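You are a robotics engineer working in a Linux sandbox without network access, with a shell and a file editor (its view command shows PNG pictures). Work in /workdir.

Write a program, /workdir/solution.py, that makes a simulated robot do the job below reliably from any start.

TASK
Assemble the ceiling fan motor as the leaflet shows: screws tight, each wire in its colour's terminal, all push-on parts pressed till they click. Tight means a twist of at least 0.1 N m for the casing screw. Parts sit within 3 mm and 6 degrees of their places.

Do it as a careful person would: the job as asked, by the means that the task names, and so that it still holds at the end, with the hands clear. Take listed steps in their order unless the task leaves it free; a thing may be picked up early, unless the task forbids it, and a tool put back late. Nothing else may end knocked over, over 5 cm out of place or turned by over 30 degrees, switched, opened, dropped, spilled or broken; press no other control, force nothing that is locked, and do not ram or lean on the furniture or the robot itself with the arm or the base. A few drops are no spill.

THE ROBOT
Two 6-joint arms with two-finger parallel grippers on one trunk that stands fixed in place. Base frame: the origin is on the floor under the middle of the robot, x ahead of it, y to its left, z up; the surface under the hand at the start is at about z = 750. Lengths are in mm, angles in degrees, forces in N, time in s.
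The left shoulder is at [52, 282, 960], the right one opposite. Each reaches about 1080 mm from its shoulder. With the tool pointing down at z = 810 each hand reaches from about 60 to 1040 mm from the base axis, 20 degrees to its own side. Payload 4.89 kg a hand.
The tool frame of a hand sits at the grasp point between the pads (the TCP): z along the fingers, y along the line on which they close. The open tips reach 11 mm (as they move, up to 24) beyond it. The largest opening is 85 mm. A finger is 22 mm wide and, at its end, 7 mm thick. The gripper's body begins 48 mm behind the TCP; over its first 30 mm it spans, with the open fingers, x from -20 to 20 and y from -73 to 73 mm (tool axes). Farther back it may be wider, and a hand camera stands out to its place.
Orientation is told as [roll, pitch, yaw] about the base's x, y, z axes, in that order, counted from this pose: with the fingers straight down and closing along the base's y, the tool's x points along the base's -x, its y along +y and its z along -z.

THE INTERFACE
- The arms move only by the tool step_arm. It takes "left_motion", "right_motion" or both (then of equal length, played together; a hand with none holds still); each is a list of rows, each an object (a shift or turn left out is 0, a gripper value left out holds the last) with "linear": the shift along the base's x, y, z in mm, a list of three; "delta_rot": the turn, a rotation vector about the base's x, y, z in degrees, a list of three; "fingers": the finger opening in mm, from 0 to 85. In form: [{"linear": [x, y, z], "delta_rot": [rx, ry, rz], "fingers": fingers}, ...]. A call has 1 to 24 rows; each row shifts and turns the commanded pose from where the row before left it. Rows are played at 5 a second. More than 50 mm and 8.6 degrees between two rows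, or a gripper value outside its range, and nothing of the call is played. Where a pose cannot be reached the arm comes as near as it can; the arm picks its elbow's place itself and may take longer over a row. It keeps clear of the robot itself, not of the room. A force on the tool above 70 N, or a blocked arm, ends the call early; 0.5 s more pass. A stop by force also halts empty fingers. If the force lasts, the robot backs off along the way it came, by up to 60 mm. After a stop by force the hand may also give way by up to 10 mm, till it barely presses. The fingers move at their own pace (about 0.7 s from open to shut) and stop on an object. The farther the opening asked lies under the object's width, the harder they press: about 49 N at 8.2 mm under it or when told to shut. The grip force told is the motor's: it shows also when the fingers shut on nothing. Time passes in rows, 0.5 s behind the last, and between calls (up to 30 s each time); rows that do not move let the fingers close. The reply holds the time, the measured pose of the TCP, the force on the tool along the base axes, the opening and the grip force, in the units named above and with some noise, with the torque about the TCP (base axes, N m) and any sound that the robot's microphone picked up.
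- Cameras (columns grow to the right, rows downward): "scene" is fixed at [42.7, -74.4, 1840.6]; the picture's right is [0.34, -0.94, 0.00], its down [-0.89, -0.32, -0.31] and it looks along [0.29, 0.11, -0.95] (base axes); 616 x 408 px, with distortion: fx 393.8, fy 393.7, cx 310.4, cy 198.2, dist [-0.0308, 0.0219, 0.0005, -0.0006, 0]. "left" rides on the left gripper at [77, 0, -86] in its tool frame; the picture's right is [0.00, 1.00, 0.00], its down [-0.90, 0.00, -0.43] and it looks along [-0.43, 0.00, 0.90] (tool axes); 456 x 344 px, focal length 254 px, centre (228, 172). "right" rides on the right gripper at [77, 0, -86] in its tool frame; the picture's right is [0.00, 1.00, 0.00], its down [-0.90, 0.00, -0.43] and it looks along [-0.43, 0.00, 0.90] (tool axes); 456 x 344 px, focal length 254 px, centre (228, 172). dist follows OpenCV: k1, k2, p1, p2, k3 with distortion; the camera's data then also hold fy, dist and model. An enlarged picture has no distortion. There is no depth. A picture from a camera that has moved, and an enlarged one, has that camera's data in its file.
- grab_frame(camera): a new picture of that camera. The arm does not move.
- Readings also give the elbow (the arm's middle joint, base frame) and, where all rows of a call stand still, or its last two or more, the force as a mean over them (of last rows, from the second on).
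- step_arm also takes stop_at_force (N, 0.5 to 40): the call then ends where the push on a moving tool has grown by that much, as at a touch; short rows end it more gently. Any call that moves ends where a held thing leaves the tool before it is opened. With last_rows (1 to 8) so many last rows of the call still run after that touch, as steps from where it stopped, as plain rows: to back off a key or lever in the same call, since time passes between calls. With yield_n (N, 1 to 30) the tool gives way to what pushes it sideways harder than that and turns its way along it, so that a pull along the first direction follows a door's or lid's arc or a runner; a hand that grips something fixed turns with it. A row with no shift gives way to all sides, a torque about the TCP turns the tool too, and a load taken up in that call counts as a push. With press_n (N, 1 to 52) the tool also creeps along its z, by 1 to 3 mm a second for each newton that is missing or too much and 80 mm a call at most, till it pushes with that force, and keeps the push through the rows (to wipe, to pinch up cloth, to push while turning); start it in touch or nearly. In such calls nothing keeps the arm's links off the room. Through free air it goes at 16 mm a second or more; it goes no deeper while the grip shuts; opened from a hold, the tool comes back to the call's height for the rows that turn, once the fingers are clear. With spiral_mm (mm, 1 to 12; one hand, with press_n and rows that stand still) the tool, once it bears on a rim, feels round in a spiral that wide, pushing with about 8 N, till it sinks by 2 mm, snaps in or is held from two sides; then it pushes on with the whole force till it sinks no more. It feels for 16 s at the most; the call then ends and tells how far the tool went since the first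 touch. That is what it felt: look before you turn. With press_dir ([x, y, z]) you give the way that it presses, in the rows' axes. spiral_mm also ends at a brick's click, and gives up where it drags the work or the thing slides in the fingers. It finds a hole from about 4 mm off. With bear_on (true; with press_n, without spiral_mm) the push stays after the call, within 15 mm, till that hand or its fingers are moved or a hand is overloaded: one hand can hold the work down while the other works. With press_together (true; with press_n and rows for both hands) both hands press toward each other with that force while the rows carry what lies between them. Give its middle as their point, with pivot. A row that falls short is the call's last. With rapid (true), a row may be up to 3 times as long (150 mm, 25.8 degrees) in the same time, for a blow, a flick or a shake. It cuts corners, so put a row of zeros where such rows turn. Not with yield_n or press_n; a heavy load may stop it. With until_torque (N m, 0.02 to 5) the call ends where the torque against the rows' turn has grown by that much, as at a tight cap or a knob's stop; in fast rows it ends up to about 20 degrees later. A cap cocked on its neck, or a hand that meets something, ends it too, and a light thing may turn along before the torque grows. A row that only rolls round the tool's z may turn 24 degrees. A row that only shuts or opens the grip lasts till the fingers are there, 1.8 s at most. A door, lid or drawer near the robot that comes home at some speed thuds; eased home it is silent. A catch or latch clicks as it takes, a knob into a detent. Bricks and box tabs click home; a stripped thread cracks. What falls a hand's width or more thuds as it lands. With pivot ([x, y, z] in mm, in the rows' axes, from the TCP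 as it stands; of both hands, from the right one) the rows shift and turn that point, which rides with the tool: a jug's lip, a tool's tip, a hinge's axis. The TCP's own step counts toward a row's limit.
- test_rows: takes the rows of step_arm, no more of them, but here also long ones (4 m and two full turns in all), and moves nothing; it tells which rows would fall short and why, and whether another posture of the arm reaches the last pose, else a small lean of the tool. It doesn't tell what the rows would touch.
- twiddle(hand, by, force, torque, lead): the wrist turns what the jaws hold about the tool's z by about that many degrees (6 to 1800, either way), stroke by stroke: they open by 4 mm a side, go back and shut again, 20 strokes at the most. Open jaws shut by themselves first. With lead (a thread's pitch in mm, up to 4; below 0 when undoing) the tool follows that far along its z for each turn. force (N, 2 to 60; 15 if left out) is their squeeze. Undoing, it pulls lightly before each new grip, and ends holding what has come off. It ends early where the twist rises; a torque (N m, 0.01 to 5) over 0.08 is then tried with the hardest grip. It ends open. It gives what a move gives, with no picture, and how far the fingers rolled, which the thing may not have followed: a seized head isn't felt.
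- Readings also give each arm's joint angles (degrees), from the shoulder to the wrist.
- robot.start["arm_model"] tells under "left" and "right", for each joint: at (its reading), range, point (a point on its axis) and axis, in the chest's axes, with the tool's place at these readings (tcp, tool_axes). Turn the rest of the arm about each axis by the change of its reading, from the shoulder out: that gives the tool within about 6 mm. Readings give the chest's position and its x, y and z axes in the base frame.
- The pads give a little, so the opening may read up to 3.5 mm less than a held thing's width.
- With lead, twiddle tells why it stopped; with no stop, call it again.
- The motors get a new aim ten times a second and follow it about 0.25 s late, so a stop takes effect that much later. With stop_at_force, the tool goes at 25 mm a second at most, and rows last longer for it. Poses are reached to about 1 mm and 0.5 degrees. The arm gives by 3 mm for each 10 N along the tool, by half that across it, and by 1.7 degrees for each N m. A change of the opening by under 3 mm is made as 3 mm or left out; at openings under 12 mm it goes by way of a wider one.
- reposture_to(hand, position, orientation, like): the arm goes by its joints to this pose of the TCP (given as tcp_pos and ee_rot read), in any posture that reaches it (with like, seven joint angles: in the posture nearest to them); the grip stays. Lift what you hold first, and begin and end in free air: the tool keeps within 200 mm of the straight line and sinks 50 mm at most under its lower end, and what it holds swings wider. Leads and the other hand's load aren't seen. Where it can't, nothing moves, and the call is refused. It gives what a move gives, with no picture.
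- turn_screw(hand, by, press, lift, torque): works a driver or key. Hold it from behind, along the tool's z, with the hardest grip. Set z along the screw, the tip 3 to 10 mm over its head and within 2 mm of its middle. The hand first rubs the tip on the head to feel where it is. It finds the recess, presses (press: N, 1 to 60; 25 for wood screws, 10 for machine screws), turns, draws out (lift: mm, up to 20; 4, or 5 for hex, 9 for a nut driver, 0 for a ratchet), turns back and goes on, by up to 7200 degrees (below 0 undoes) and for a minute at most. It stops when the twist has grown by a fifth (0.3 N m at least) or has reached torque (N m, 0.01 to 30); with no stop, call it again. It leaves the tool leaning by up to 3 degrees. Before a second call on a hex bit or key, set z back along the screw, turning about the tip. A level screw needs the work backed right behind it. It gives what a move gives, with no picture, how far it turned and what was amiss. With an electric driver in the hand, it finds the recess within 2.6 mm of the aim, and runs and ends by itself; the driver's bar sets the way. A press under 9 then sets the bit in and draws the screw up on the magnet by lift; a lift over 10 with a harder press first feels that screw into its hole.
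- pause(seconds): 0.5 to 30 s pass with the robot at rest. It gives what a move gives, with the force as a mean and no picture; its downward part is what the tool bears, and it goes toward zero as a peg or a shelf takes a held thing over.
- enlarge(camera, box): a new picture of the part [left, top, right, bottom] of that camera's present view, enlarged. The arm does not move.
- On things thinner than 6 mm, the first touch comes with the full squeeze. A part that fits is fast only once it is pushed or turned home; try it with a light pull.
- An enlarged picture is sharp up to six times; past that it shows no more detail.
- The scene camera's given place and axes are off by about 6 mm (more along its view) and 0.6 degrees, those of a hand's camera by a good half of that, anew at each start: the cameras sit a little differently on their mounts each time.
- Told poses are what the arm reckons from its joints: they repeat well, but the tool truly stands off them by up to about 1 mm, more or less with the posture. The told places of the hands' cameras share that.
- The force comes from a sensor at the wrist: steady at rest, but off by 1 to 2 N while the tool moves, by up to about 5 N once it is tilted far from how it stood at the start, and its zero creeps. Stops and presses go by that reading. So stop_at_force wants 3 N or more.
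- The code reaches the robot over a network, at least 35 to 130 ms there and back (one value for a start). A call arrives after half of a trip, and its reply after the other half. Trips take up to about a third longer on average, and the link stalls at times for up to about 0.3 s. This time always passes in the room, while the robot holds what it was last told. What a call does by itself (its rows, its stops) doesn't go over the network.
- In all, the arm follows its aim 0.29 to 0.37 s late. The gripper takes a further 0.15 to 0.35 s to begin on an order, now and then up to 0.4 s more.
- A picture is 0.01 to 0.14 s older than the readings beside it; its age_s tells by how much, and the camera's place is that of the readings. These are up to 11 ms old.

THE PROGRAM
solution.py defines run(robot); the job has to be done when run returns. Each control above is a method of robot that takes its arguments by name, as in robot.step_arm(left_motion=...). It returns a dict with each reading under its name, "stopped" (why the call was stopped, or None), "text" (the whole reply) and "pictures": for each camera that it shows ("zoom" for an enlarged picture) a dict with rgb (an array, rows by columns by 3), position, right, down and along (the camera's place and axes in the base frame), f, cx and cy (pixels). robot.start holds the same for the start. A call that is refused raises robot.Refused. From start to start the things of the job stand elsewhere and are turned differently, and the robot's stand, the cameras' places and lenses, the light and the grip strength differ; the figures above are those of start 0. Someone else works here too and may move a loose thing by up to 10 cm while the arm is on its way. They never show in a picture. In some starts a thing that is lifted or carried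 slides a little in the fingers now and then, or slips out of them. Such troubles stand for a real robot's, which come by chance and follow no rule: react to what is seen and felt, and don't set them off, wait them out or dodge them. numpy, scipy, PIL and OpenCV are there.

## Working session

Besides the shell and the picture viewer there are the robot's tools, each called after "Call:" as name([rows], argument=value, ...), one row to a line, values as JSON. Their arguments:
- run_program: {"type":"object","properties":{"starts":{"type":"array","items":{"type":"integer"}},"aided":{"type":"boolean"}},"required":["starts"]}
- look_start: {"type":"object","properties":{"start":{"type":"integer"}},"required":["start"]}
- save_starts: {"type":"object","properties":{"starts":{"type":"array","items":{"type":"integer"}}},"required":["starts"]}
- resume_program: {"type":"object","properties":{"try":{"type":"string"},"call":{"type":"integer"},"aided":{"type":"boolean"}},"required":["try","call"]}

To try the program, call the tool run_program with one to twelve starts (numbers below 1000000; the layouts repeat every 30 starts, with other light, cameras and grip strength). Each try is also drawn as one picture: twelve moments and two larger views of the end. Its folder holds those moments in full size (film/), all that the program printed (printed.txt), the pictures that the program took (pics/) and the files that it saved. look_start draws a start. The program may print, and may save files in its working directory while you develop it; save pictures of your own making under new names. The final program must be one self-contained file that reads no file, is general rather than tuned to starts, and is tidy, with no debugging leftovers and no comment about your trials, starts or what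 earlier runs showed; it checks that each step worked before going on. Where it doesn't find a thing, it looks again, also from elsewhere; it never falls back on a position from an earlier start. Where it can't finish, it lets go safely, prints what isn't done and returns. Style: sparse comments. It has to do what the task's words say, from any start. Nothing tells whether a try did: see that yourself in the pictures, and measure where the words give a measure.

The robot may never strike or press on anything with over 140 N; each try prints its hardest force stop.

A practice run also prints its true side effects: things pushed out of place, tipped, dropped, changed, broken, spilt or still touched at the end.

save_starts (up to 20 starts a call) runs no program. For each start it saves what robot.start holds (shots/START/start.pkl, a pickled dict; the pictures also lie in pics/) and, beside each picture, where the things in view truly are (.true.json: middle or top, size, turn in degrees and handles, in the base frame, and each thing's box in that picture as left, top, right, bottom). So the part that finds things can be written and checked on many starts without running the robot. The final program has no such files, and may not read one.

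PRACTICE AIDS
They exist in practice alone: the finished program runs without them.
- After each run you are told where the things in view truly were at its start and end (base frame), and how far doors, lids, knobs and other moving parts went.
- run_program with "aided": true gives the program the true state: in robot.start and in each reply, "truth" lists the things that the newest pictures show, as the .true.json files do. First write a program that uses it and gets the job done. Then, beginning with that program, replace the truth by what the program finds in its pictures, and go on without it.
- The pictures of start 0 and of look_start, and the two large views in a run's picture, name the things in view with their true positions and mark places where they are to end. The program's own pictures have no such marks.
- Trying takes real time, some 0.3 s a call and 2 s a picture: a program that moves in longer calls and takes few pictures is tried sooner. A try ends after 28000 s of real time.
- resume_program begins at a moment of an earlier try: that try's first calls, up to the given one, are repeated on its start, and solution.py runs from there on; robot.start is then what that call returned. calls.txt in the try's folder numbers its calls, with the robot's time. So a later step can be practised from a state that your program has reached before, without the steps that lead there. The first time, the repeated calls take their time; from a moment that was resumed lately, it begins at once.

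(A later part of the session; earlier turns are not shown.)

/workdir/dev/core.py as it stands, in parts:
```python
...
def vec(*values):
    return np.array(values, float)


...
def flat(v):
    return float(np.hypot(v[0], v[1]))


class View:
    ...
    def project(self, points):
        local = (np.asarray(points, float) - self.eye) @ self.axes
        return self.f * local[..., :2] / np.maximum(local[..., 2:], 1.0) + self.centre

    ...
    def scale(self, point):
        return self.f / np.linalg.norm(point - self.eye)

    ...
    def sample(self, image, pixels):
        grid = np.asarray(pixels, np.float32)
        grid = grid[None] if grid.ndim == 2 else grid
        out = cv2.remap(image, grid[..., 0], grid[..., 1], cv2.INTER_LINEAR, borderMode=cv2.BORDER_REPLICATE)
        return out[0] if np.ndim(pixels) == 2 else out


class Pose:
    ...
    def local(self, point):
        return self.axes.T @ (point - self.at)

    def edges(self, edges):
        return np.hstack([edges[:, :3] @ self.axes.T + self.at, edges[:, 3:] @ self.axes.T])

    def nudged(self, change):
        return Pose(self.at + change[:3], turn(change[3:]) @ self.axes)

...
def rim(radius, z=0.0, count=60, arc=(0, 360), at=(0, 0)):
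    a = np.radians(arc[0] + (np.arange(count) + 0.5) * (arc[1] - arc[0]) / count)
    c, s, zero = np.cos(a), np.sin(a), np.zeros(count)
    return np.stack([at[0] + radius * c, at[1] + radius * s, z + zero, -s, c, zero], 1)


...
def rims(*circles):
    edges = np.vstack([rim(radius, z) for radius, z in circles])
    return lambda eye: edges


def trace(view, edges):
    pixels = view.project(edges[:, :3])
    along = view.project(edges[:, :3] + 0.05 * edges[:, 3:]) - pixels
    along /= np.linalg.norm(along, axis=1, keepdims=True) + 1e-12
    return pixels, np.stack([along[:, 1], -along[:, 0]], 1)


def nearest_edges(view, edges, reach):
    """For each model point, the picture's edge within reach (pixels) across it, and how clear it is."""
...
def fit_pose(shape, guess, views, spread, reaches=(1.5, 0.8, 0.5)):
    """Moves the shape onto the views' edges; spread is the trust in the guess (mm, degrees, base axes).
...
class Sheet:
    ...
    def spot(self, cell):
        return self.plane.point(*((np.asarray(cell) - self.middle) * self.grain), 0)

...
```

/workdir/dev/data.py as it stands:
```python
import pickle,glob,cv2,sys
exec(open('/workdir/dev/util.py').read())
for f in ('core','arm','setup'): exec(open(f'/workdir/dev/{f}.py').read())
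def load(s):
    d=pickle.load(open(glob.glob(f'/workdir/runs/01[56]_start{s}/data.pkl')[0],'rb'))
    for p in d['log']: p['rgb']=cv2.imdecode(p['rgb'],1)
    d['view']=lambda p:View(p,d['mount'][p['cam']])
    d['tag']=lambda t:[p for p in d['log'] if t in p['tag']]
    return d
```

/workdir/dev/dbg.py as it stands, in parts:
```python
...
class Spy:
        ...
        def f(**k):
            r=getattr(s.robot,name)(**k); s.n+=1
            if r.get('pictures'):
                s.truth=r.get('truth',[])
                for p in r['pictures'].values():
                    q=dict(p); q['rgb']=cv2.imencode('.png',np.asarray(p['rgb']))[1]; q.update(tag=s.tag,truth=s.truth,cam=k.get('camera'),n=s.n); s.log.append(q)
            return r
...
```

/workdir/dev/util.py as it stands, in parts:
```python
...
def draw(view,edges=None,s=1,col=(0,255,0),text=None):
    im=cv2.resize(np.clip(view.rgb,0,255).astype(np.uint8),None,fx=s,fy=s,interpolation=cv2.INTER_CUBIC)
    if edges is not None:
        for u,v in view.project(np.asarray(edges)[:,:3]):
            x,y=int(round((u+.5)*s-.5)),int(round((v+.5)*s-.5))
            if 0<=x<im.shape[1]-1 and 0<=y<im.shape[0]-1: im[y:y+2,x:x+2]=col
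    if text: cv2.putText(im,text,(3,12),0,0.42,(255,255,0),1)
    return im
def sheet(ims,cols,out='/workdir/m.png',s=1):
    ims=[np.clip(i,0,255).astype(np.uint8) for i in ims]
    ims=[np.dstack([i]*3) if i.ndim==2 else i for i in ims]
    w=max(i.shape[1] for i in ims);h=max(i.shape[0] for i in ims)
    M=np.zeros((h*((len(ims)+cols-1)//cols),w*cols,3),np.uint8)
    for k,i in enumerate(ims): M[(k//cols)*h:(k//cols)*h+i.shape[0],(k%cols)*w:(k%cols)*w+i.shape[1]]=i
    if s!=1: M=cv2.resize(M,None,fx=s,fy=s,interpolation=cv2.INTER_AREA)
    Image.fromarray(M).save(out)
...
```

View /workdir/m.png

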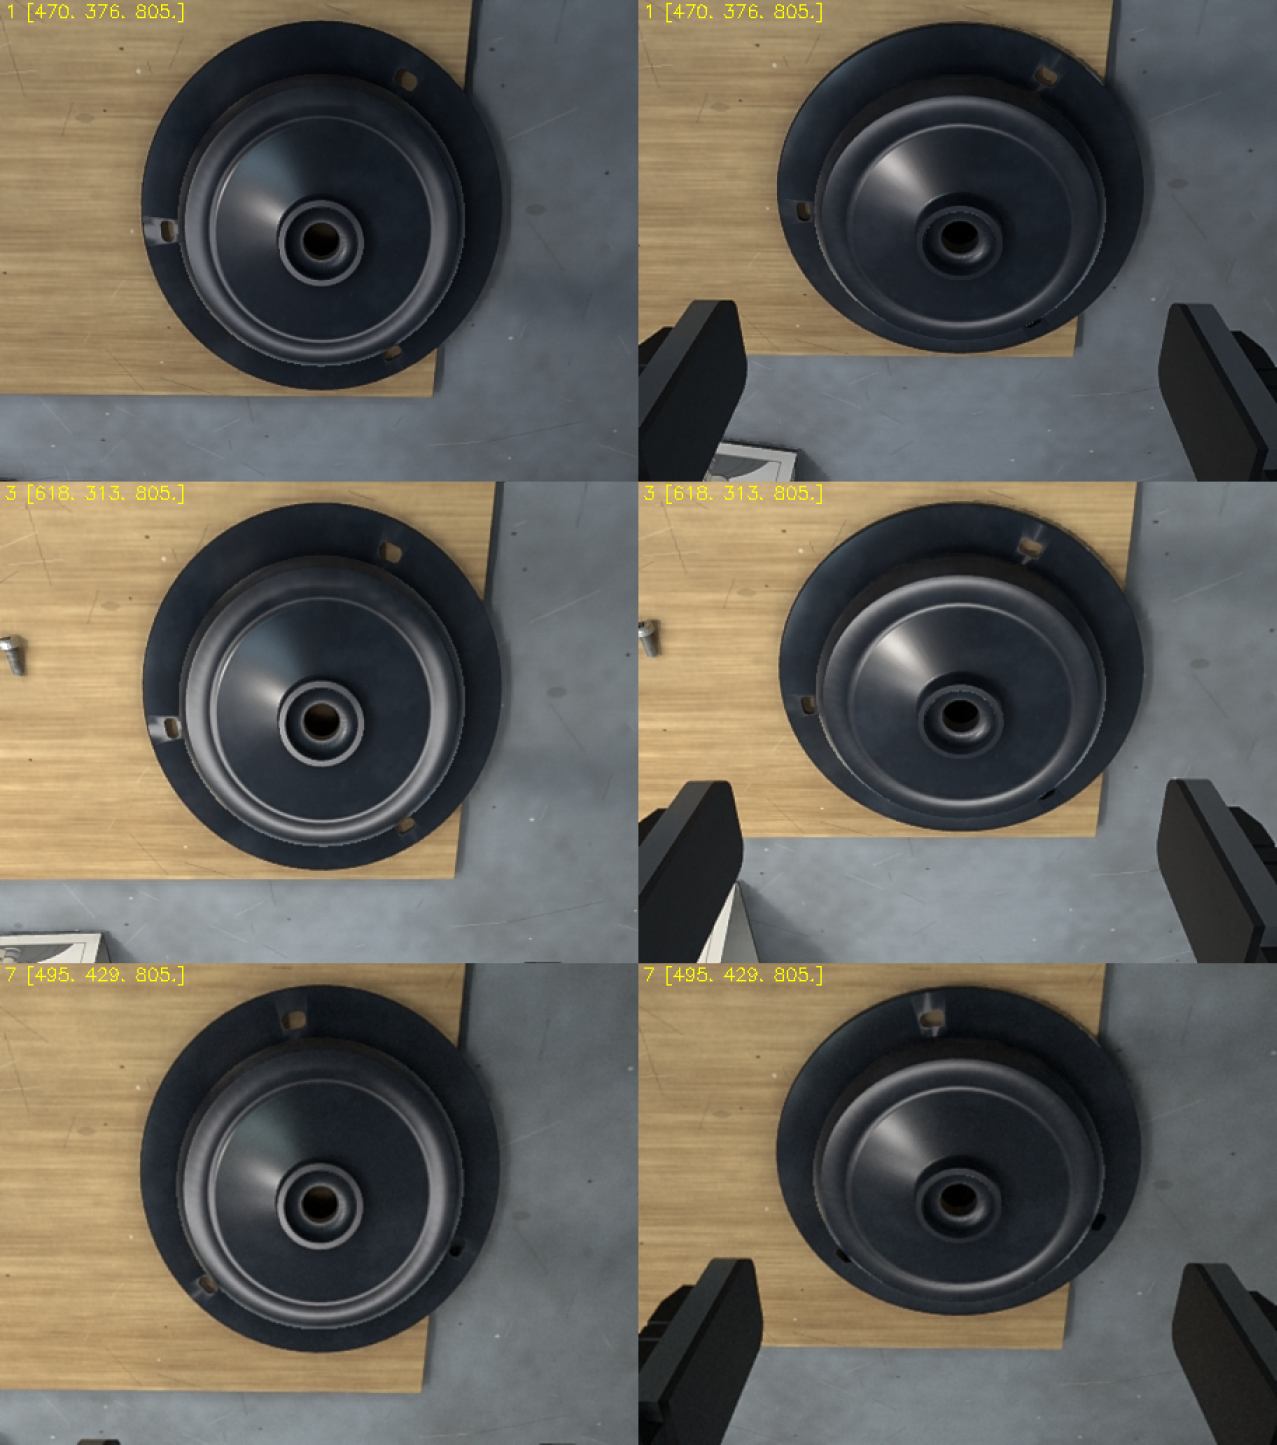

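View /workdir/m2.png

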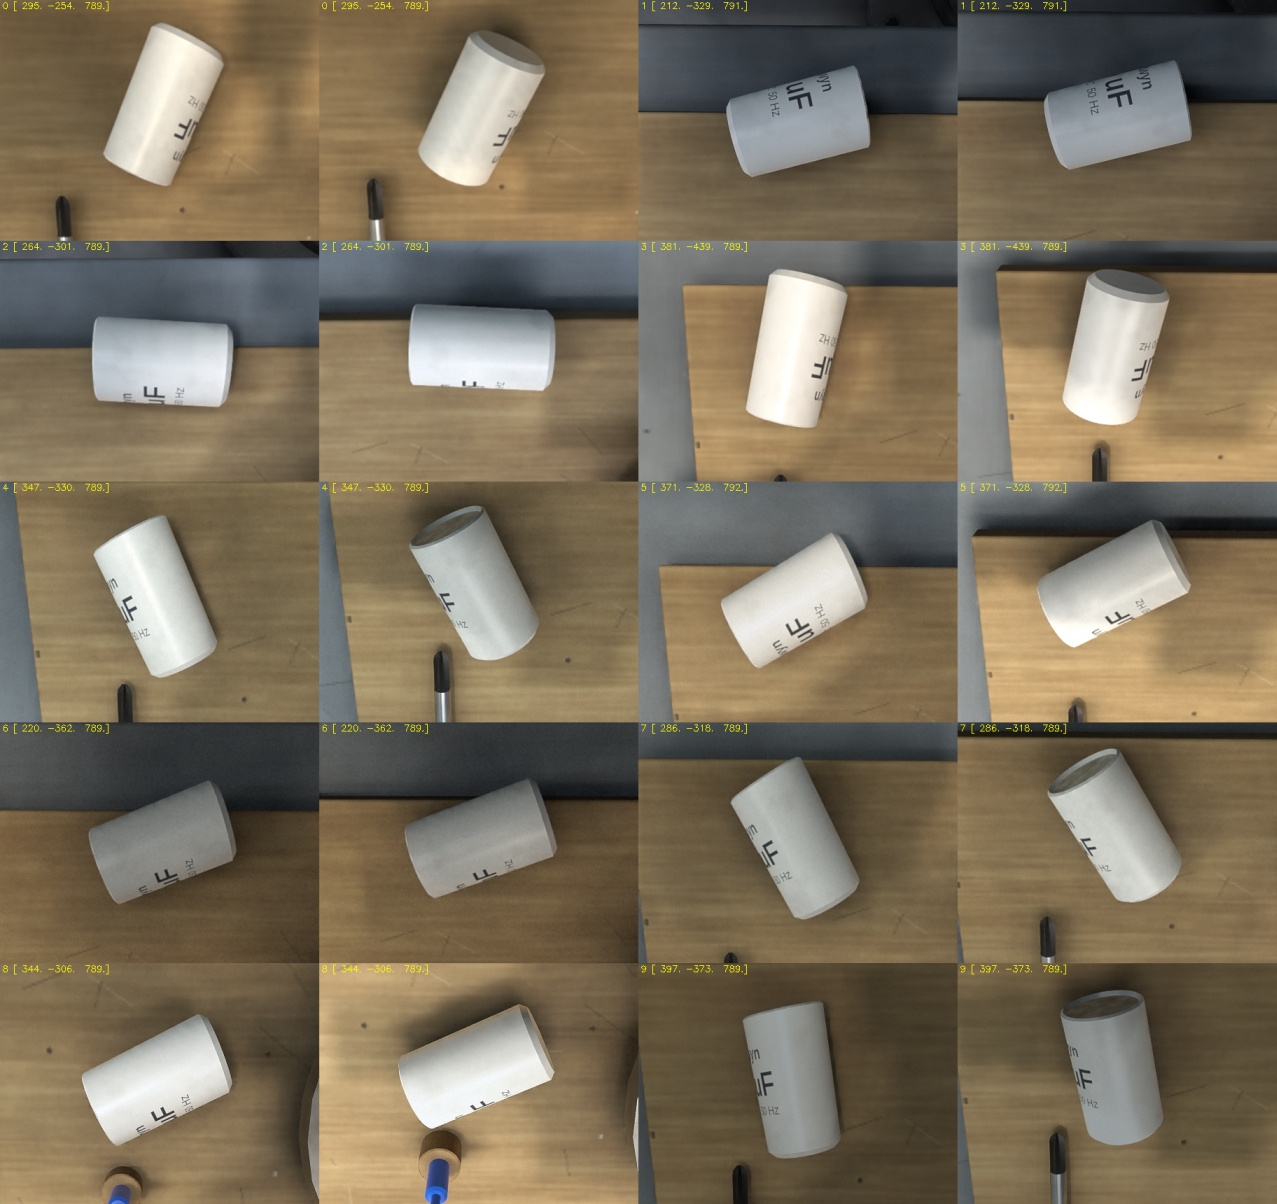

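```bash
cd /workdir && python3 -c "
exec(open('dev/data.py').read())
ims=[]
for s in (0,2,5,7):
    d=load(s)
    ims+=[draw(d['view'](p),text=f'{s} {p[\"P\"]}') for t in ('stator','rotor','driver') for p in d['tag'](t)]
sheet(ims,6,s=0.55)
ims=[]
for s in (0,6,9):
    d=load(s)
    ims+=[draw(d['view'](p),text=f'{s} {p[\"P\"]}') for t in ('wire','spacer','shaft cap','collar') for p in d['tag'](t)]
sheet(ims,6,'m2.png',s=0.55)
"
```

```text
(no output)
```

View /workdir/m.png

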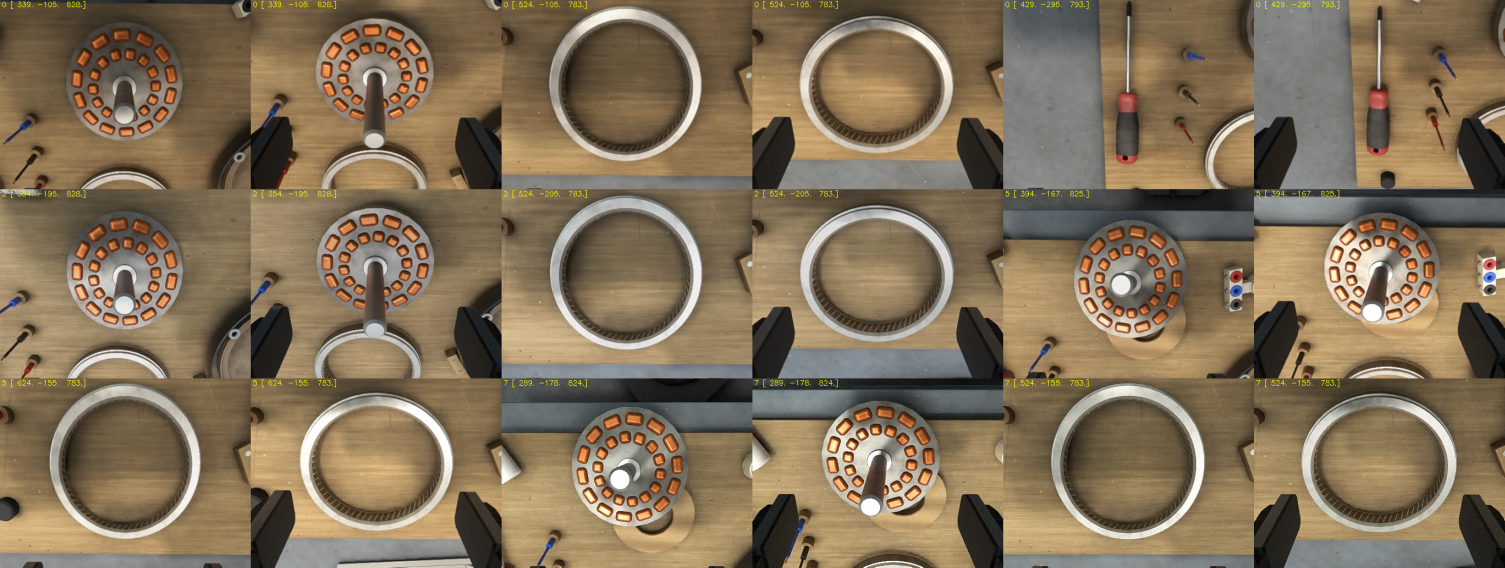

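View /workdir/m2.png

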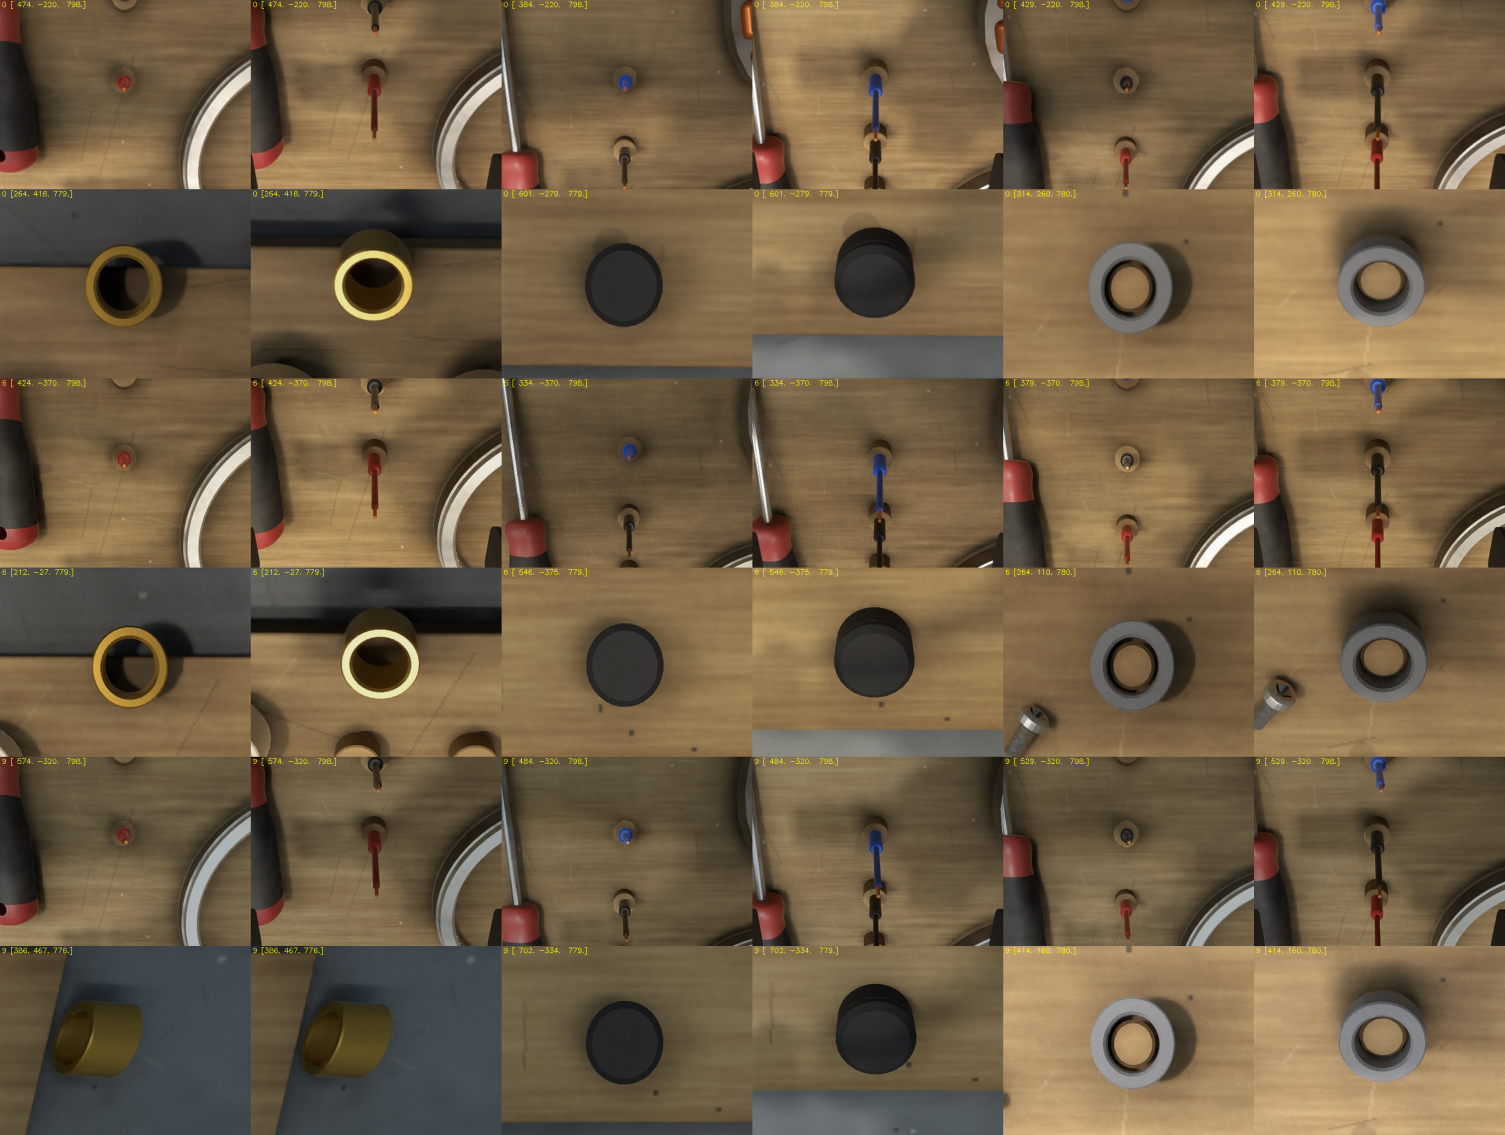

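```bash
cd /workdir
cat > dev/geo.py <<'E'
exec(open('/workdir/dev/data.py').read())
D={s:load(s) for s in range(10)}
def pairs(name):
    for s,d in D.items():
        ps=d['tag'](name)
        for a,b in zip(ps[::2],ps[1::2]):
            va,vb=d['view'](a),d['view'](b)
            t=min((t for t in d['T'] if name in t['name']),key=lambda t:flat(vec(*t['centre'])-a['P']))
            if np.linalg.norm(va.eye-vb.eye)<30: continue
            yield s,t,[va,vb]
def rzmap(items,rs,zs,at=(0,0)):
    M=np.zeros((len(zs),len(rs)))
    for pose,views in items:
        for v in views:
            gx,gy=[cv2.Sobel(v.log,cv2.CV_32F,dx,1-dx,scale=.125) for dx in (1,0)]
            for i,z in enumerate(zs):
                e=np.vstack([rim(r,z,48,at=at) for r in rs]); px,n=trace(v,pose.edges(e))
                a,b=v.sample(gx,px),v.sample(gy,px)
                g=np.linalg.norm(a*n[:,:1]+b*n[:,1:],axis=1); h=np.linalg.norm(a*n[:,1:]-b*n[:,:1],axis=1)
                M[i]+=(np.sqrt(g)-np.sqrt(h)).reshape(len(rs),48).mean(1)
    return M/len(items)/2
def peaks(M,rs,zs,n=10):
    from scipy.ndimage import maximum_filter
    k=np.argwhere(M==maximum_filter(M,5)); k=sorted(k,key=lambda ij:-M[tuple(ij)])[:n]
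    return [(round(float(rs[j]),2),round(float(zs[i]),1),round(float(M[i,j]),2)) for i,j in k]
E
cat > dev/t4.py <<'E'
exec(open('/workdir/dev/geo.py').read())
for name,sh,rs,zs in [('upper',rims((21.9,0),(18.5,0),(101.5,-41)),np.arange(5,106,.3),np.arange(-50,5,1.)),
                ('rotor',rims((72,0),(62,0)),np.arange(58,78,.2),np.arange(-24,4,1.)),
                ('red-sealed',rims((13.8,0),(8.95,0)),np.arange(4,18,.05),np.arange(-3,2,.25)),
                ('blue-sealed',rims((15.4,0),(11.4,0)),np.arange(4,19,.05),np.arange(-3,2,.25)),
                ('collar',rims((12.9,0),(8.6,0)),np.arange(4,15,.05),np.arange(-3,2,.25)),
                ('spacer',rims((11.8,0),(8.7,0)),np.arange(4,15,.05),np.arange(-3,2,.25)),
                ('shaft cap',rims((10,0),(11.9,-2)),np.arange(4,15,.05),np.arange(-18,2,.25))]:
    items=[]; out=[]
    for s,t,views in pairs(name):
        if t['tilt']>20: continue
        g=Pose([*t['centre'][:2],t['foot_top_z'][1]])
        p,sc=fit_pose(sh,g,views,(2,2,2,.05,.05,.05),(1.5,.8,.5))
        items.append((p,views)); out.append([*(p.at-g.at),sc])
    print(name,'mean',np.mean(out,0),'sd',np.std(out,0)); print('   ',peaks(rzmap(items,rs,zs),rs,zs))
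E
python3 dev/t4.py
```

```text
upper mean [-0.04  0.1   0.36  0.8 ] sd [0.33 0.33 0.61 0.04]
    [(9.2, -7.0, 0.69), (18.2, 0.0, 0.59), (101.3, -39.0, 0.56), (21.8, -1.0, 0.55), (56.9, -14.0, 0.44), (59.3, -15.0, 0.4), (23.6, -9.0, 0.38), (20.9, -15.0, 0.36), (17.3, -10.0, 0.35), (72.2, -16.0, 0.35)]
rotor mean [-0.04  0.36 -0.25  0.53] sd [0.34 0.22 0.75 0.06]
    [(64.4, 0.0, 0.43), (74.2, -4.0, 0.43), (72.0, 0.0, 0.39), (62.4, -3.0, 0.36), (65.2, -7.0, 0.27), (69.6, -12.0, 0.2), (70.8, -14.0, 0.2), (72.4, -16.0, 0.19), (74.0, -18.0, 0.19), (60.2, -20.0, 0.19)]
red-sealed mean [ 0.33  0.12 -1.73  0.58] sd [0.36 0.23 0.33 0.07]
    [(8.7, 0.5, 0.47), (6.0, -0.5, 0.47), (13.5, 0.5, 0.47), (15.65, 0.5, 0.41), (6.55, 0.5, 0.41), (5.3, -3.0, 0.33), (13.9, -3.0, 0.26), (8.8, -3.0, 0.25), (6.75, -2.0, 0.25), (4.0, -3.0, 0.23)]
blue-sealed mean [ 0.43  0.1  -2.1   0.51] sd [0.31 0.29 0.52 0.02]
    [(8.45, -0.5, 0.46), (15.05, 0.5, 0.45), (11.15, 0.8, 0.44), (8.9, 0.8, 0.44), (17.2, 0.8, 0.43), (7.45, -3.0, 0.29), (15.45, -3.0, 0.26), (9.2, -2.0, 0.26), (11.3, -3.0, 0.26), (9.35, -3.0, 0.26)]
collar mean [ 0.23 -0.14 -0.92  0.62] sd [0.23 0.22 0.33 0.11]
    [(8.2, -0.2, 0.36), (6.95, -3.0, 0.28), (6.0, -3.0, 0.27), (12.85, 0.0, 0.26), (8.8, 1.2, 0.26), (7.05, 0.5, 0.2), (11.05, -3.0, 0.06), (14.65, -3.0, 0.04), (14.45, -3.0, 0.04), (14.95, 1.8, 0.01)]
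spacer mean [ 0.37  0.12 -1.6   0.67] sd [0.16 0.22 0.88 0.08]
    [(8.95, 1.0, 0.42), (11.45, 0.8, 0.38), (8.65, -0.5, 0.37), (9.65, -3.0, 0.22), (10.4, -2.0, 0.16), (6.55, 1.8, 0.06), (6.6, 0.5, 0.06), (7.05, 0.5, 0.05), (6.9, 0.8, 0.05), (14.4, -2.8, 0.01)]
shaft cap mean [ 0.08  0.31 -0.58  0.86] sd [0.38 0.28 0.63 0.14]
    [(11.9, -2.0, 0.44), (12.1, -4.0, 0.33), (10.0, 0.0, 0.24), (9.9, 1.8, 0.23), (12.2, -15.5, 0.22), (12.75, -13.8, 0.2), (12.9, -13.2, 0.2), (10.4, -6.2, 0.13), (10.45, -8.5, 0.1), (14.85, -7.8, 0.1)]
```

```bash
cd /workdir && cat >> dev/geo.py <<'E'
def tune(build,x0,items,spread,free=None,rounds=3,reach=0.5,verbose=True,prior=0.7):
    """items: [guess pose, views]; build(x)->shape. Joint least squares of x and poses."""
    x=np.array(x0,float); poses=[g for g,_ in items]; spread=np.array(spread,float)
    for it in range(rounds):
        sh=build(x); fits=[fit_pose(sh,p,v,spread,(3*reach,1.6*reach,reach) if it==0 else (reach,reach)) for p,(_,v) in zip(poses,items)]; poses=[f[0] for f in fits]
        n=len(x); H=np.eye(n)/prior**2; b=(x-x0)/prior**2
        for p,(g,views) in zip(poses,items):
            obs=[]
            for v in views:
                w=max(2,reach*v.scale(p.at)); obs.append((v,w,*nearest_edges(v,p.edges(sh(p.local(v.eye))),w)))
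            def res(y):
                s=build(y[:n]); q=p.nudged(y[n:])
                return np.concatenate([((v.project(q.edges(s(p.local(v.eye)))[:,:3])-at)*nn).sum(1)/(.3*w) for v,w,at,nn,_ in obs])
            y=np.append(x,np.zeros(6)); r=res(y); J=np.stack([(res(y+.01*e)-r)/.01 for e in np.eye(n+6)],1)
            W=J.T*(.25*np.concatenate([o[-1] for o in obs])/(1+r**2)); A=W@J; c=W@r; A[n:,n:]+=np.diag(spread**-2.)
            K=A[:n,n:]@np.linalg.inv(A[n:,n:]); H+=A[:n,:n]-K@A[n:,:n]; b+=c[:n]-K@c[n:]
        x=x-np.linalg.solve(H,b)
    d=np.array([[*(p.at-g.at),f[1]] for p,(g,_),f in zip(poses,items,fits)])
    if verbose: print('  x',x.round(2).tolist(),'\n  pose-truth',d.mean(0),'sd',d.std(0),'min share',d[:,3].min().round(2))
    return x,poses
def circ(x): return rims((x[0],0),*np.reshape(x[1:],(-1,2)))
E
cat > dev/t4.py <<'E'
exec(open('/workdir/dev/geo.py').read())
for name,x0,reach in [('upper',[18.2,21.8,-.5,101.3,-39,9.2,-7,56.9,-14],.8),
                ('rotor',[64.4,72,0,74.2,-4,62.4,-3],.8),
                ('red-sealed',[13.5,8.7,0,15.65,0,6.55,0,6,-1],.3),
                ('blue-sealed',[15.05,11.15,0,17.2,0,8.9,0,8.45,-1],.3),
                ('collar',[12.85,8.8,1,8.2,0],.3),
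                ('spacer',[11.45,8.95,0,8.65,-1],.3),
                ('shaft cap',[10,11.9,-2],.3)]:
    print(name)
    items=[(Pose([*t['centre'][:2],t['foot_top_z'][1]]),v) for s,t,v in pairs(name) if t['tilt']<20]
    x,poses=tune(circ,x0,items,(2,2,2,.05,.05,.05),reach=reach,rounds=5)
items=[]
for s,d in D.items():
    for cam in ('left','right'):
        t=[t for t in d['T'] if 'lower' in t['name']]
        items.append((Pose(d['seats'][cam]),[d['view'](p) for p in d['tag']('cal') if p['cam']==cam]))
print('seat'); tune(circ,[18.9,17.05,0],items,(2,2,2,.05,.05,.05),reach=.4)
print(np.mean([g.at[2] for g,_ in items]))
E
python3 dev/t4.py
```

```text
upper
  x [18.13, 21.82, -0.64, 101.24, -39.15, 9.04, -6.83, 56.88, -13.24] 
  pose-truth [-0.21  0.14  0.47  0.89] sd [0.31 0.34 0.68 0.04] min share 0.79
rotor
  x [64.61, 72.15, 0.24, 74.37, -3.9, 62.4, -3.37] 
  pose-truth [ 0.07  0.31 -0.81  0.87] sd [0.33 0.38 0.64 0.01] min share 0.85
red-sealed
  x [13.47, 8.68, 0.04, 15.54, 0.03, 6.59, 0.08, 5.89, -0.71] 
  pose-truth [ 0.01  0.13 -0.56  0.89] sd [0.31 0.24 0.35 0.12] min share 0.59
blue-sealed
  x [14.98, 11.07, 0.05, 17.05, 0.06, 8.99, 0.07, 8.3, -0.77] 
  pose-truth [ 0.04  0.12 -0.67  0.95] sd [0.31 0.3  0.54 0.02] min share 0.92
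collar
  x [13.01, 8.95, 1.22, 8.27, -0.2] 
  pose-truth [ 0.26  0.1  -1.17  0.79] sd [0.19 0.27 0.6  0.06] min share 0.68
spacer
  x [11.34, 9.03, 0.1, 8.48, -1.28] 
  pose-truth [ 0.11  0.29 -0.32  0.87] sd [0.25 0.29 0.66 0.05] min share 0.78
shaft cap
  x [9.98, 11.92, -2.2] 
  pose-truth [ 0.09  0.3  -0.52  0.86] sd [0.38 0.28 0.61 0.16] min share 0.48
seat
  x [18.99, 17.12, 0.06] 
  pose-truth [ 0.    0.   -0.06  0.88] sd [0.01 0.01 0.02 0.05] min share 0.75
772.8063268596654
```

```bash
cd /workdir && cat >> dev/geo.py <<'E'
def rect(v,plane,half,px,grid=5):
    half=np.broadcast_to(half,2); x,y=np.meshgrid(np.arange(-half[0],half[0],1/px),np.arange(half[1],-half[1],-1/px))
    im=v.sample(v.rgb,v.project(plane.at+x[...,None]*plane.axes[:,0]+y[...,None]*plane.axes[:,1]))
    im=np.clip(255*(im/np.percentile(im,99.5))**.8,0,255).astype(np.uint8).copy()
    for gx in np.arange(-(half[0]//grid)*grid,half[0],grid):
        for gy in np.arange(-(half[1]//grid)*grid,half[1],grid):
            cv2.circle(im,(int(round((gx+half[0])*px)),int(round((half[1]-gy)*px))),2 if gx==0 or gy==0 else 1,(0,255,0) if gx*gy==0 else (255,0,255),-1)
    return im
E
cat > dev/t4.py <<'E'
exec(open('/workdir/dev/geo.py').read())
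ims=[]
S=list(pairs('casing screw'))
for k in (1,2,10):
    s,t,v=S[k]; print(t)
    ims.append(rect(v[0],Pose(t['centre']),(15,15),14))
s,t,v=list(pairs('red wire'))[0]
ims.append(rect(v[1],Pose([*t['centre'][:2],800],np.array([[0,0,1],[0,1,0],[-1,0,0.]]).T),(42,12),10))
s,t,v=list(pairs('capac'))[2]; print(t)
ims.append(rect(v[0],Pose(t['centre']),(30,20),12))
s,t,v=list(pairs('holder'))[2]; print(t)
ims.append(rect(v[1],Pose([*t['centre'][:2],780]),(55,28),7))
sheet(ims,2)
s,t,v=list(pairs('driver'))[0]; print(t)
ims=[rect(v[0],Pose(t['centre']),(110,22),6,10),rect(v[1],Pose(t['centre']),(110,22),6,10)]
s,t,v=list(pairs('stator'))[2]; print(t)
ims.append(rect(v[1],Pose([*t['centre'][:2],830],np.array([[0,0,1],[0,1,0],[-1,0,0.]]).T),(70,20),9))
sheet(ims,1,'m2.png')
E
python3 dev/t4.py
```

```text
{'name': 'casing screw', 'centre': [489.0, 263.0, 766.0], 'size': [11.0, 11.0, 20.0], 'yaw': -8.0, 'tilt': 79, 'foot_top_z': [759.0, 773.0]}
{'name': 'casing screw', 'centre': [360.0, 352.0, 766.0], 'size': [11.0, 11.0, 20.0], 'yaw': -37.0, 'tilt': 79, 'foot_top_z': [759.0, 773.0]}
{'name': 'casing screw', 'centre': [337.0, 149.0, 754.0], 'size': [11.0, 11.0, 20.0], 'yaw': 159.0, 'tilt': 79, 'foot_top_z': [746.0, 762.0]}
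{'name': 'running capacitor', 'centre': [381.0, -439.0, 775.0], 'size': [27.0, 27.0, 46.0], 'yaw': -26.0, 'tilt': 90, 'foot_top_z': [762.0, 789.0]}
{'name': 'nylon terminal holder', 'centre': [308.0, -25.0, 771.0], 'size': [88.0, 48.0, 18.0], 'yaw': -1.0, 'tilt': 0, 'foot_top_z': [762.0, 780.0]}
{'name': 'red screwdriver', 'centre': [429.0, -295.0, 777.0], 'size': [204.0, 34.0, 31.0], 'yaw': 180.0, 'tilt': 0, 'foot_top_z': [762.0, 793.0], 'handles': [[485.0, -295.0, 777.0]]}
{'name': 'wound stator', 'centre': [354.0, -195.0, 828.0], 'size': [122.0, 122.0, 121.0], 'yaw': -70.0, 'tilt': 0, 'foot_top_z': [768.0, 889.0]}
```

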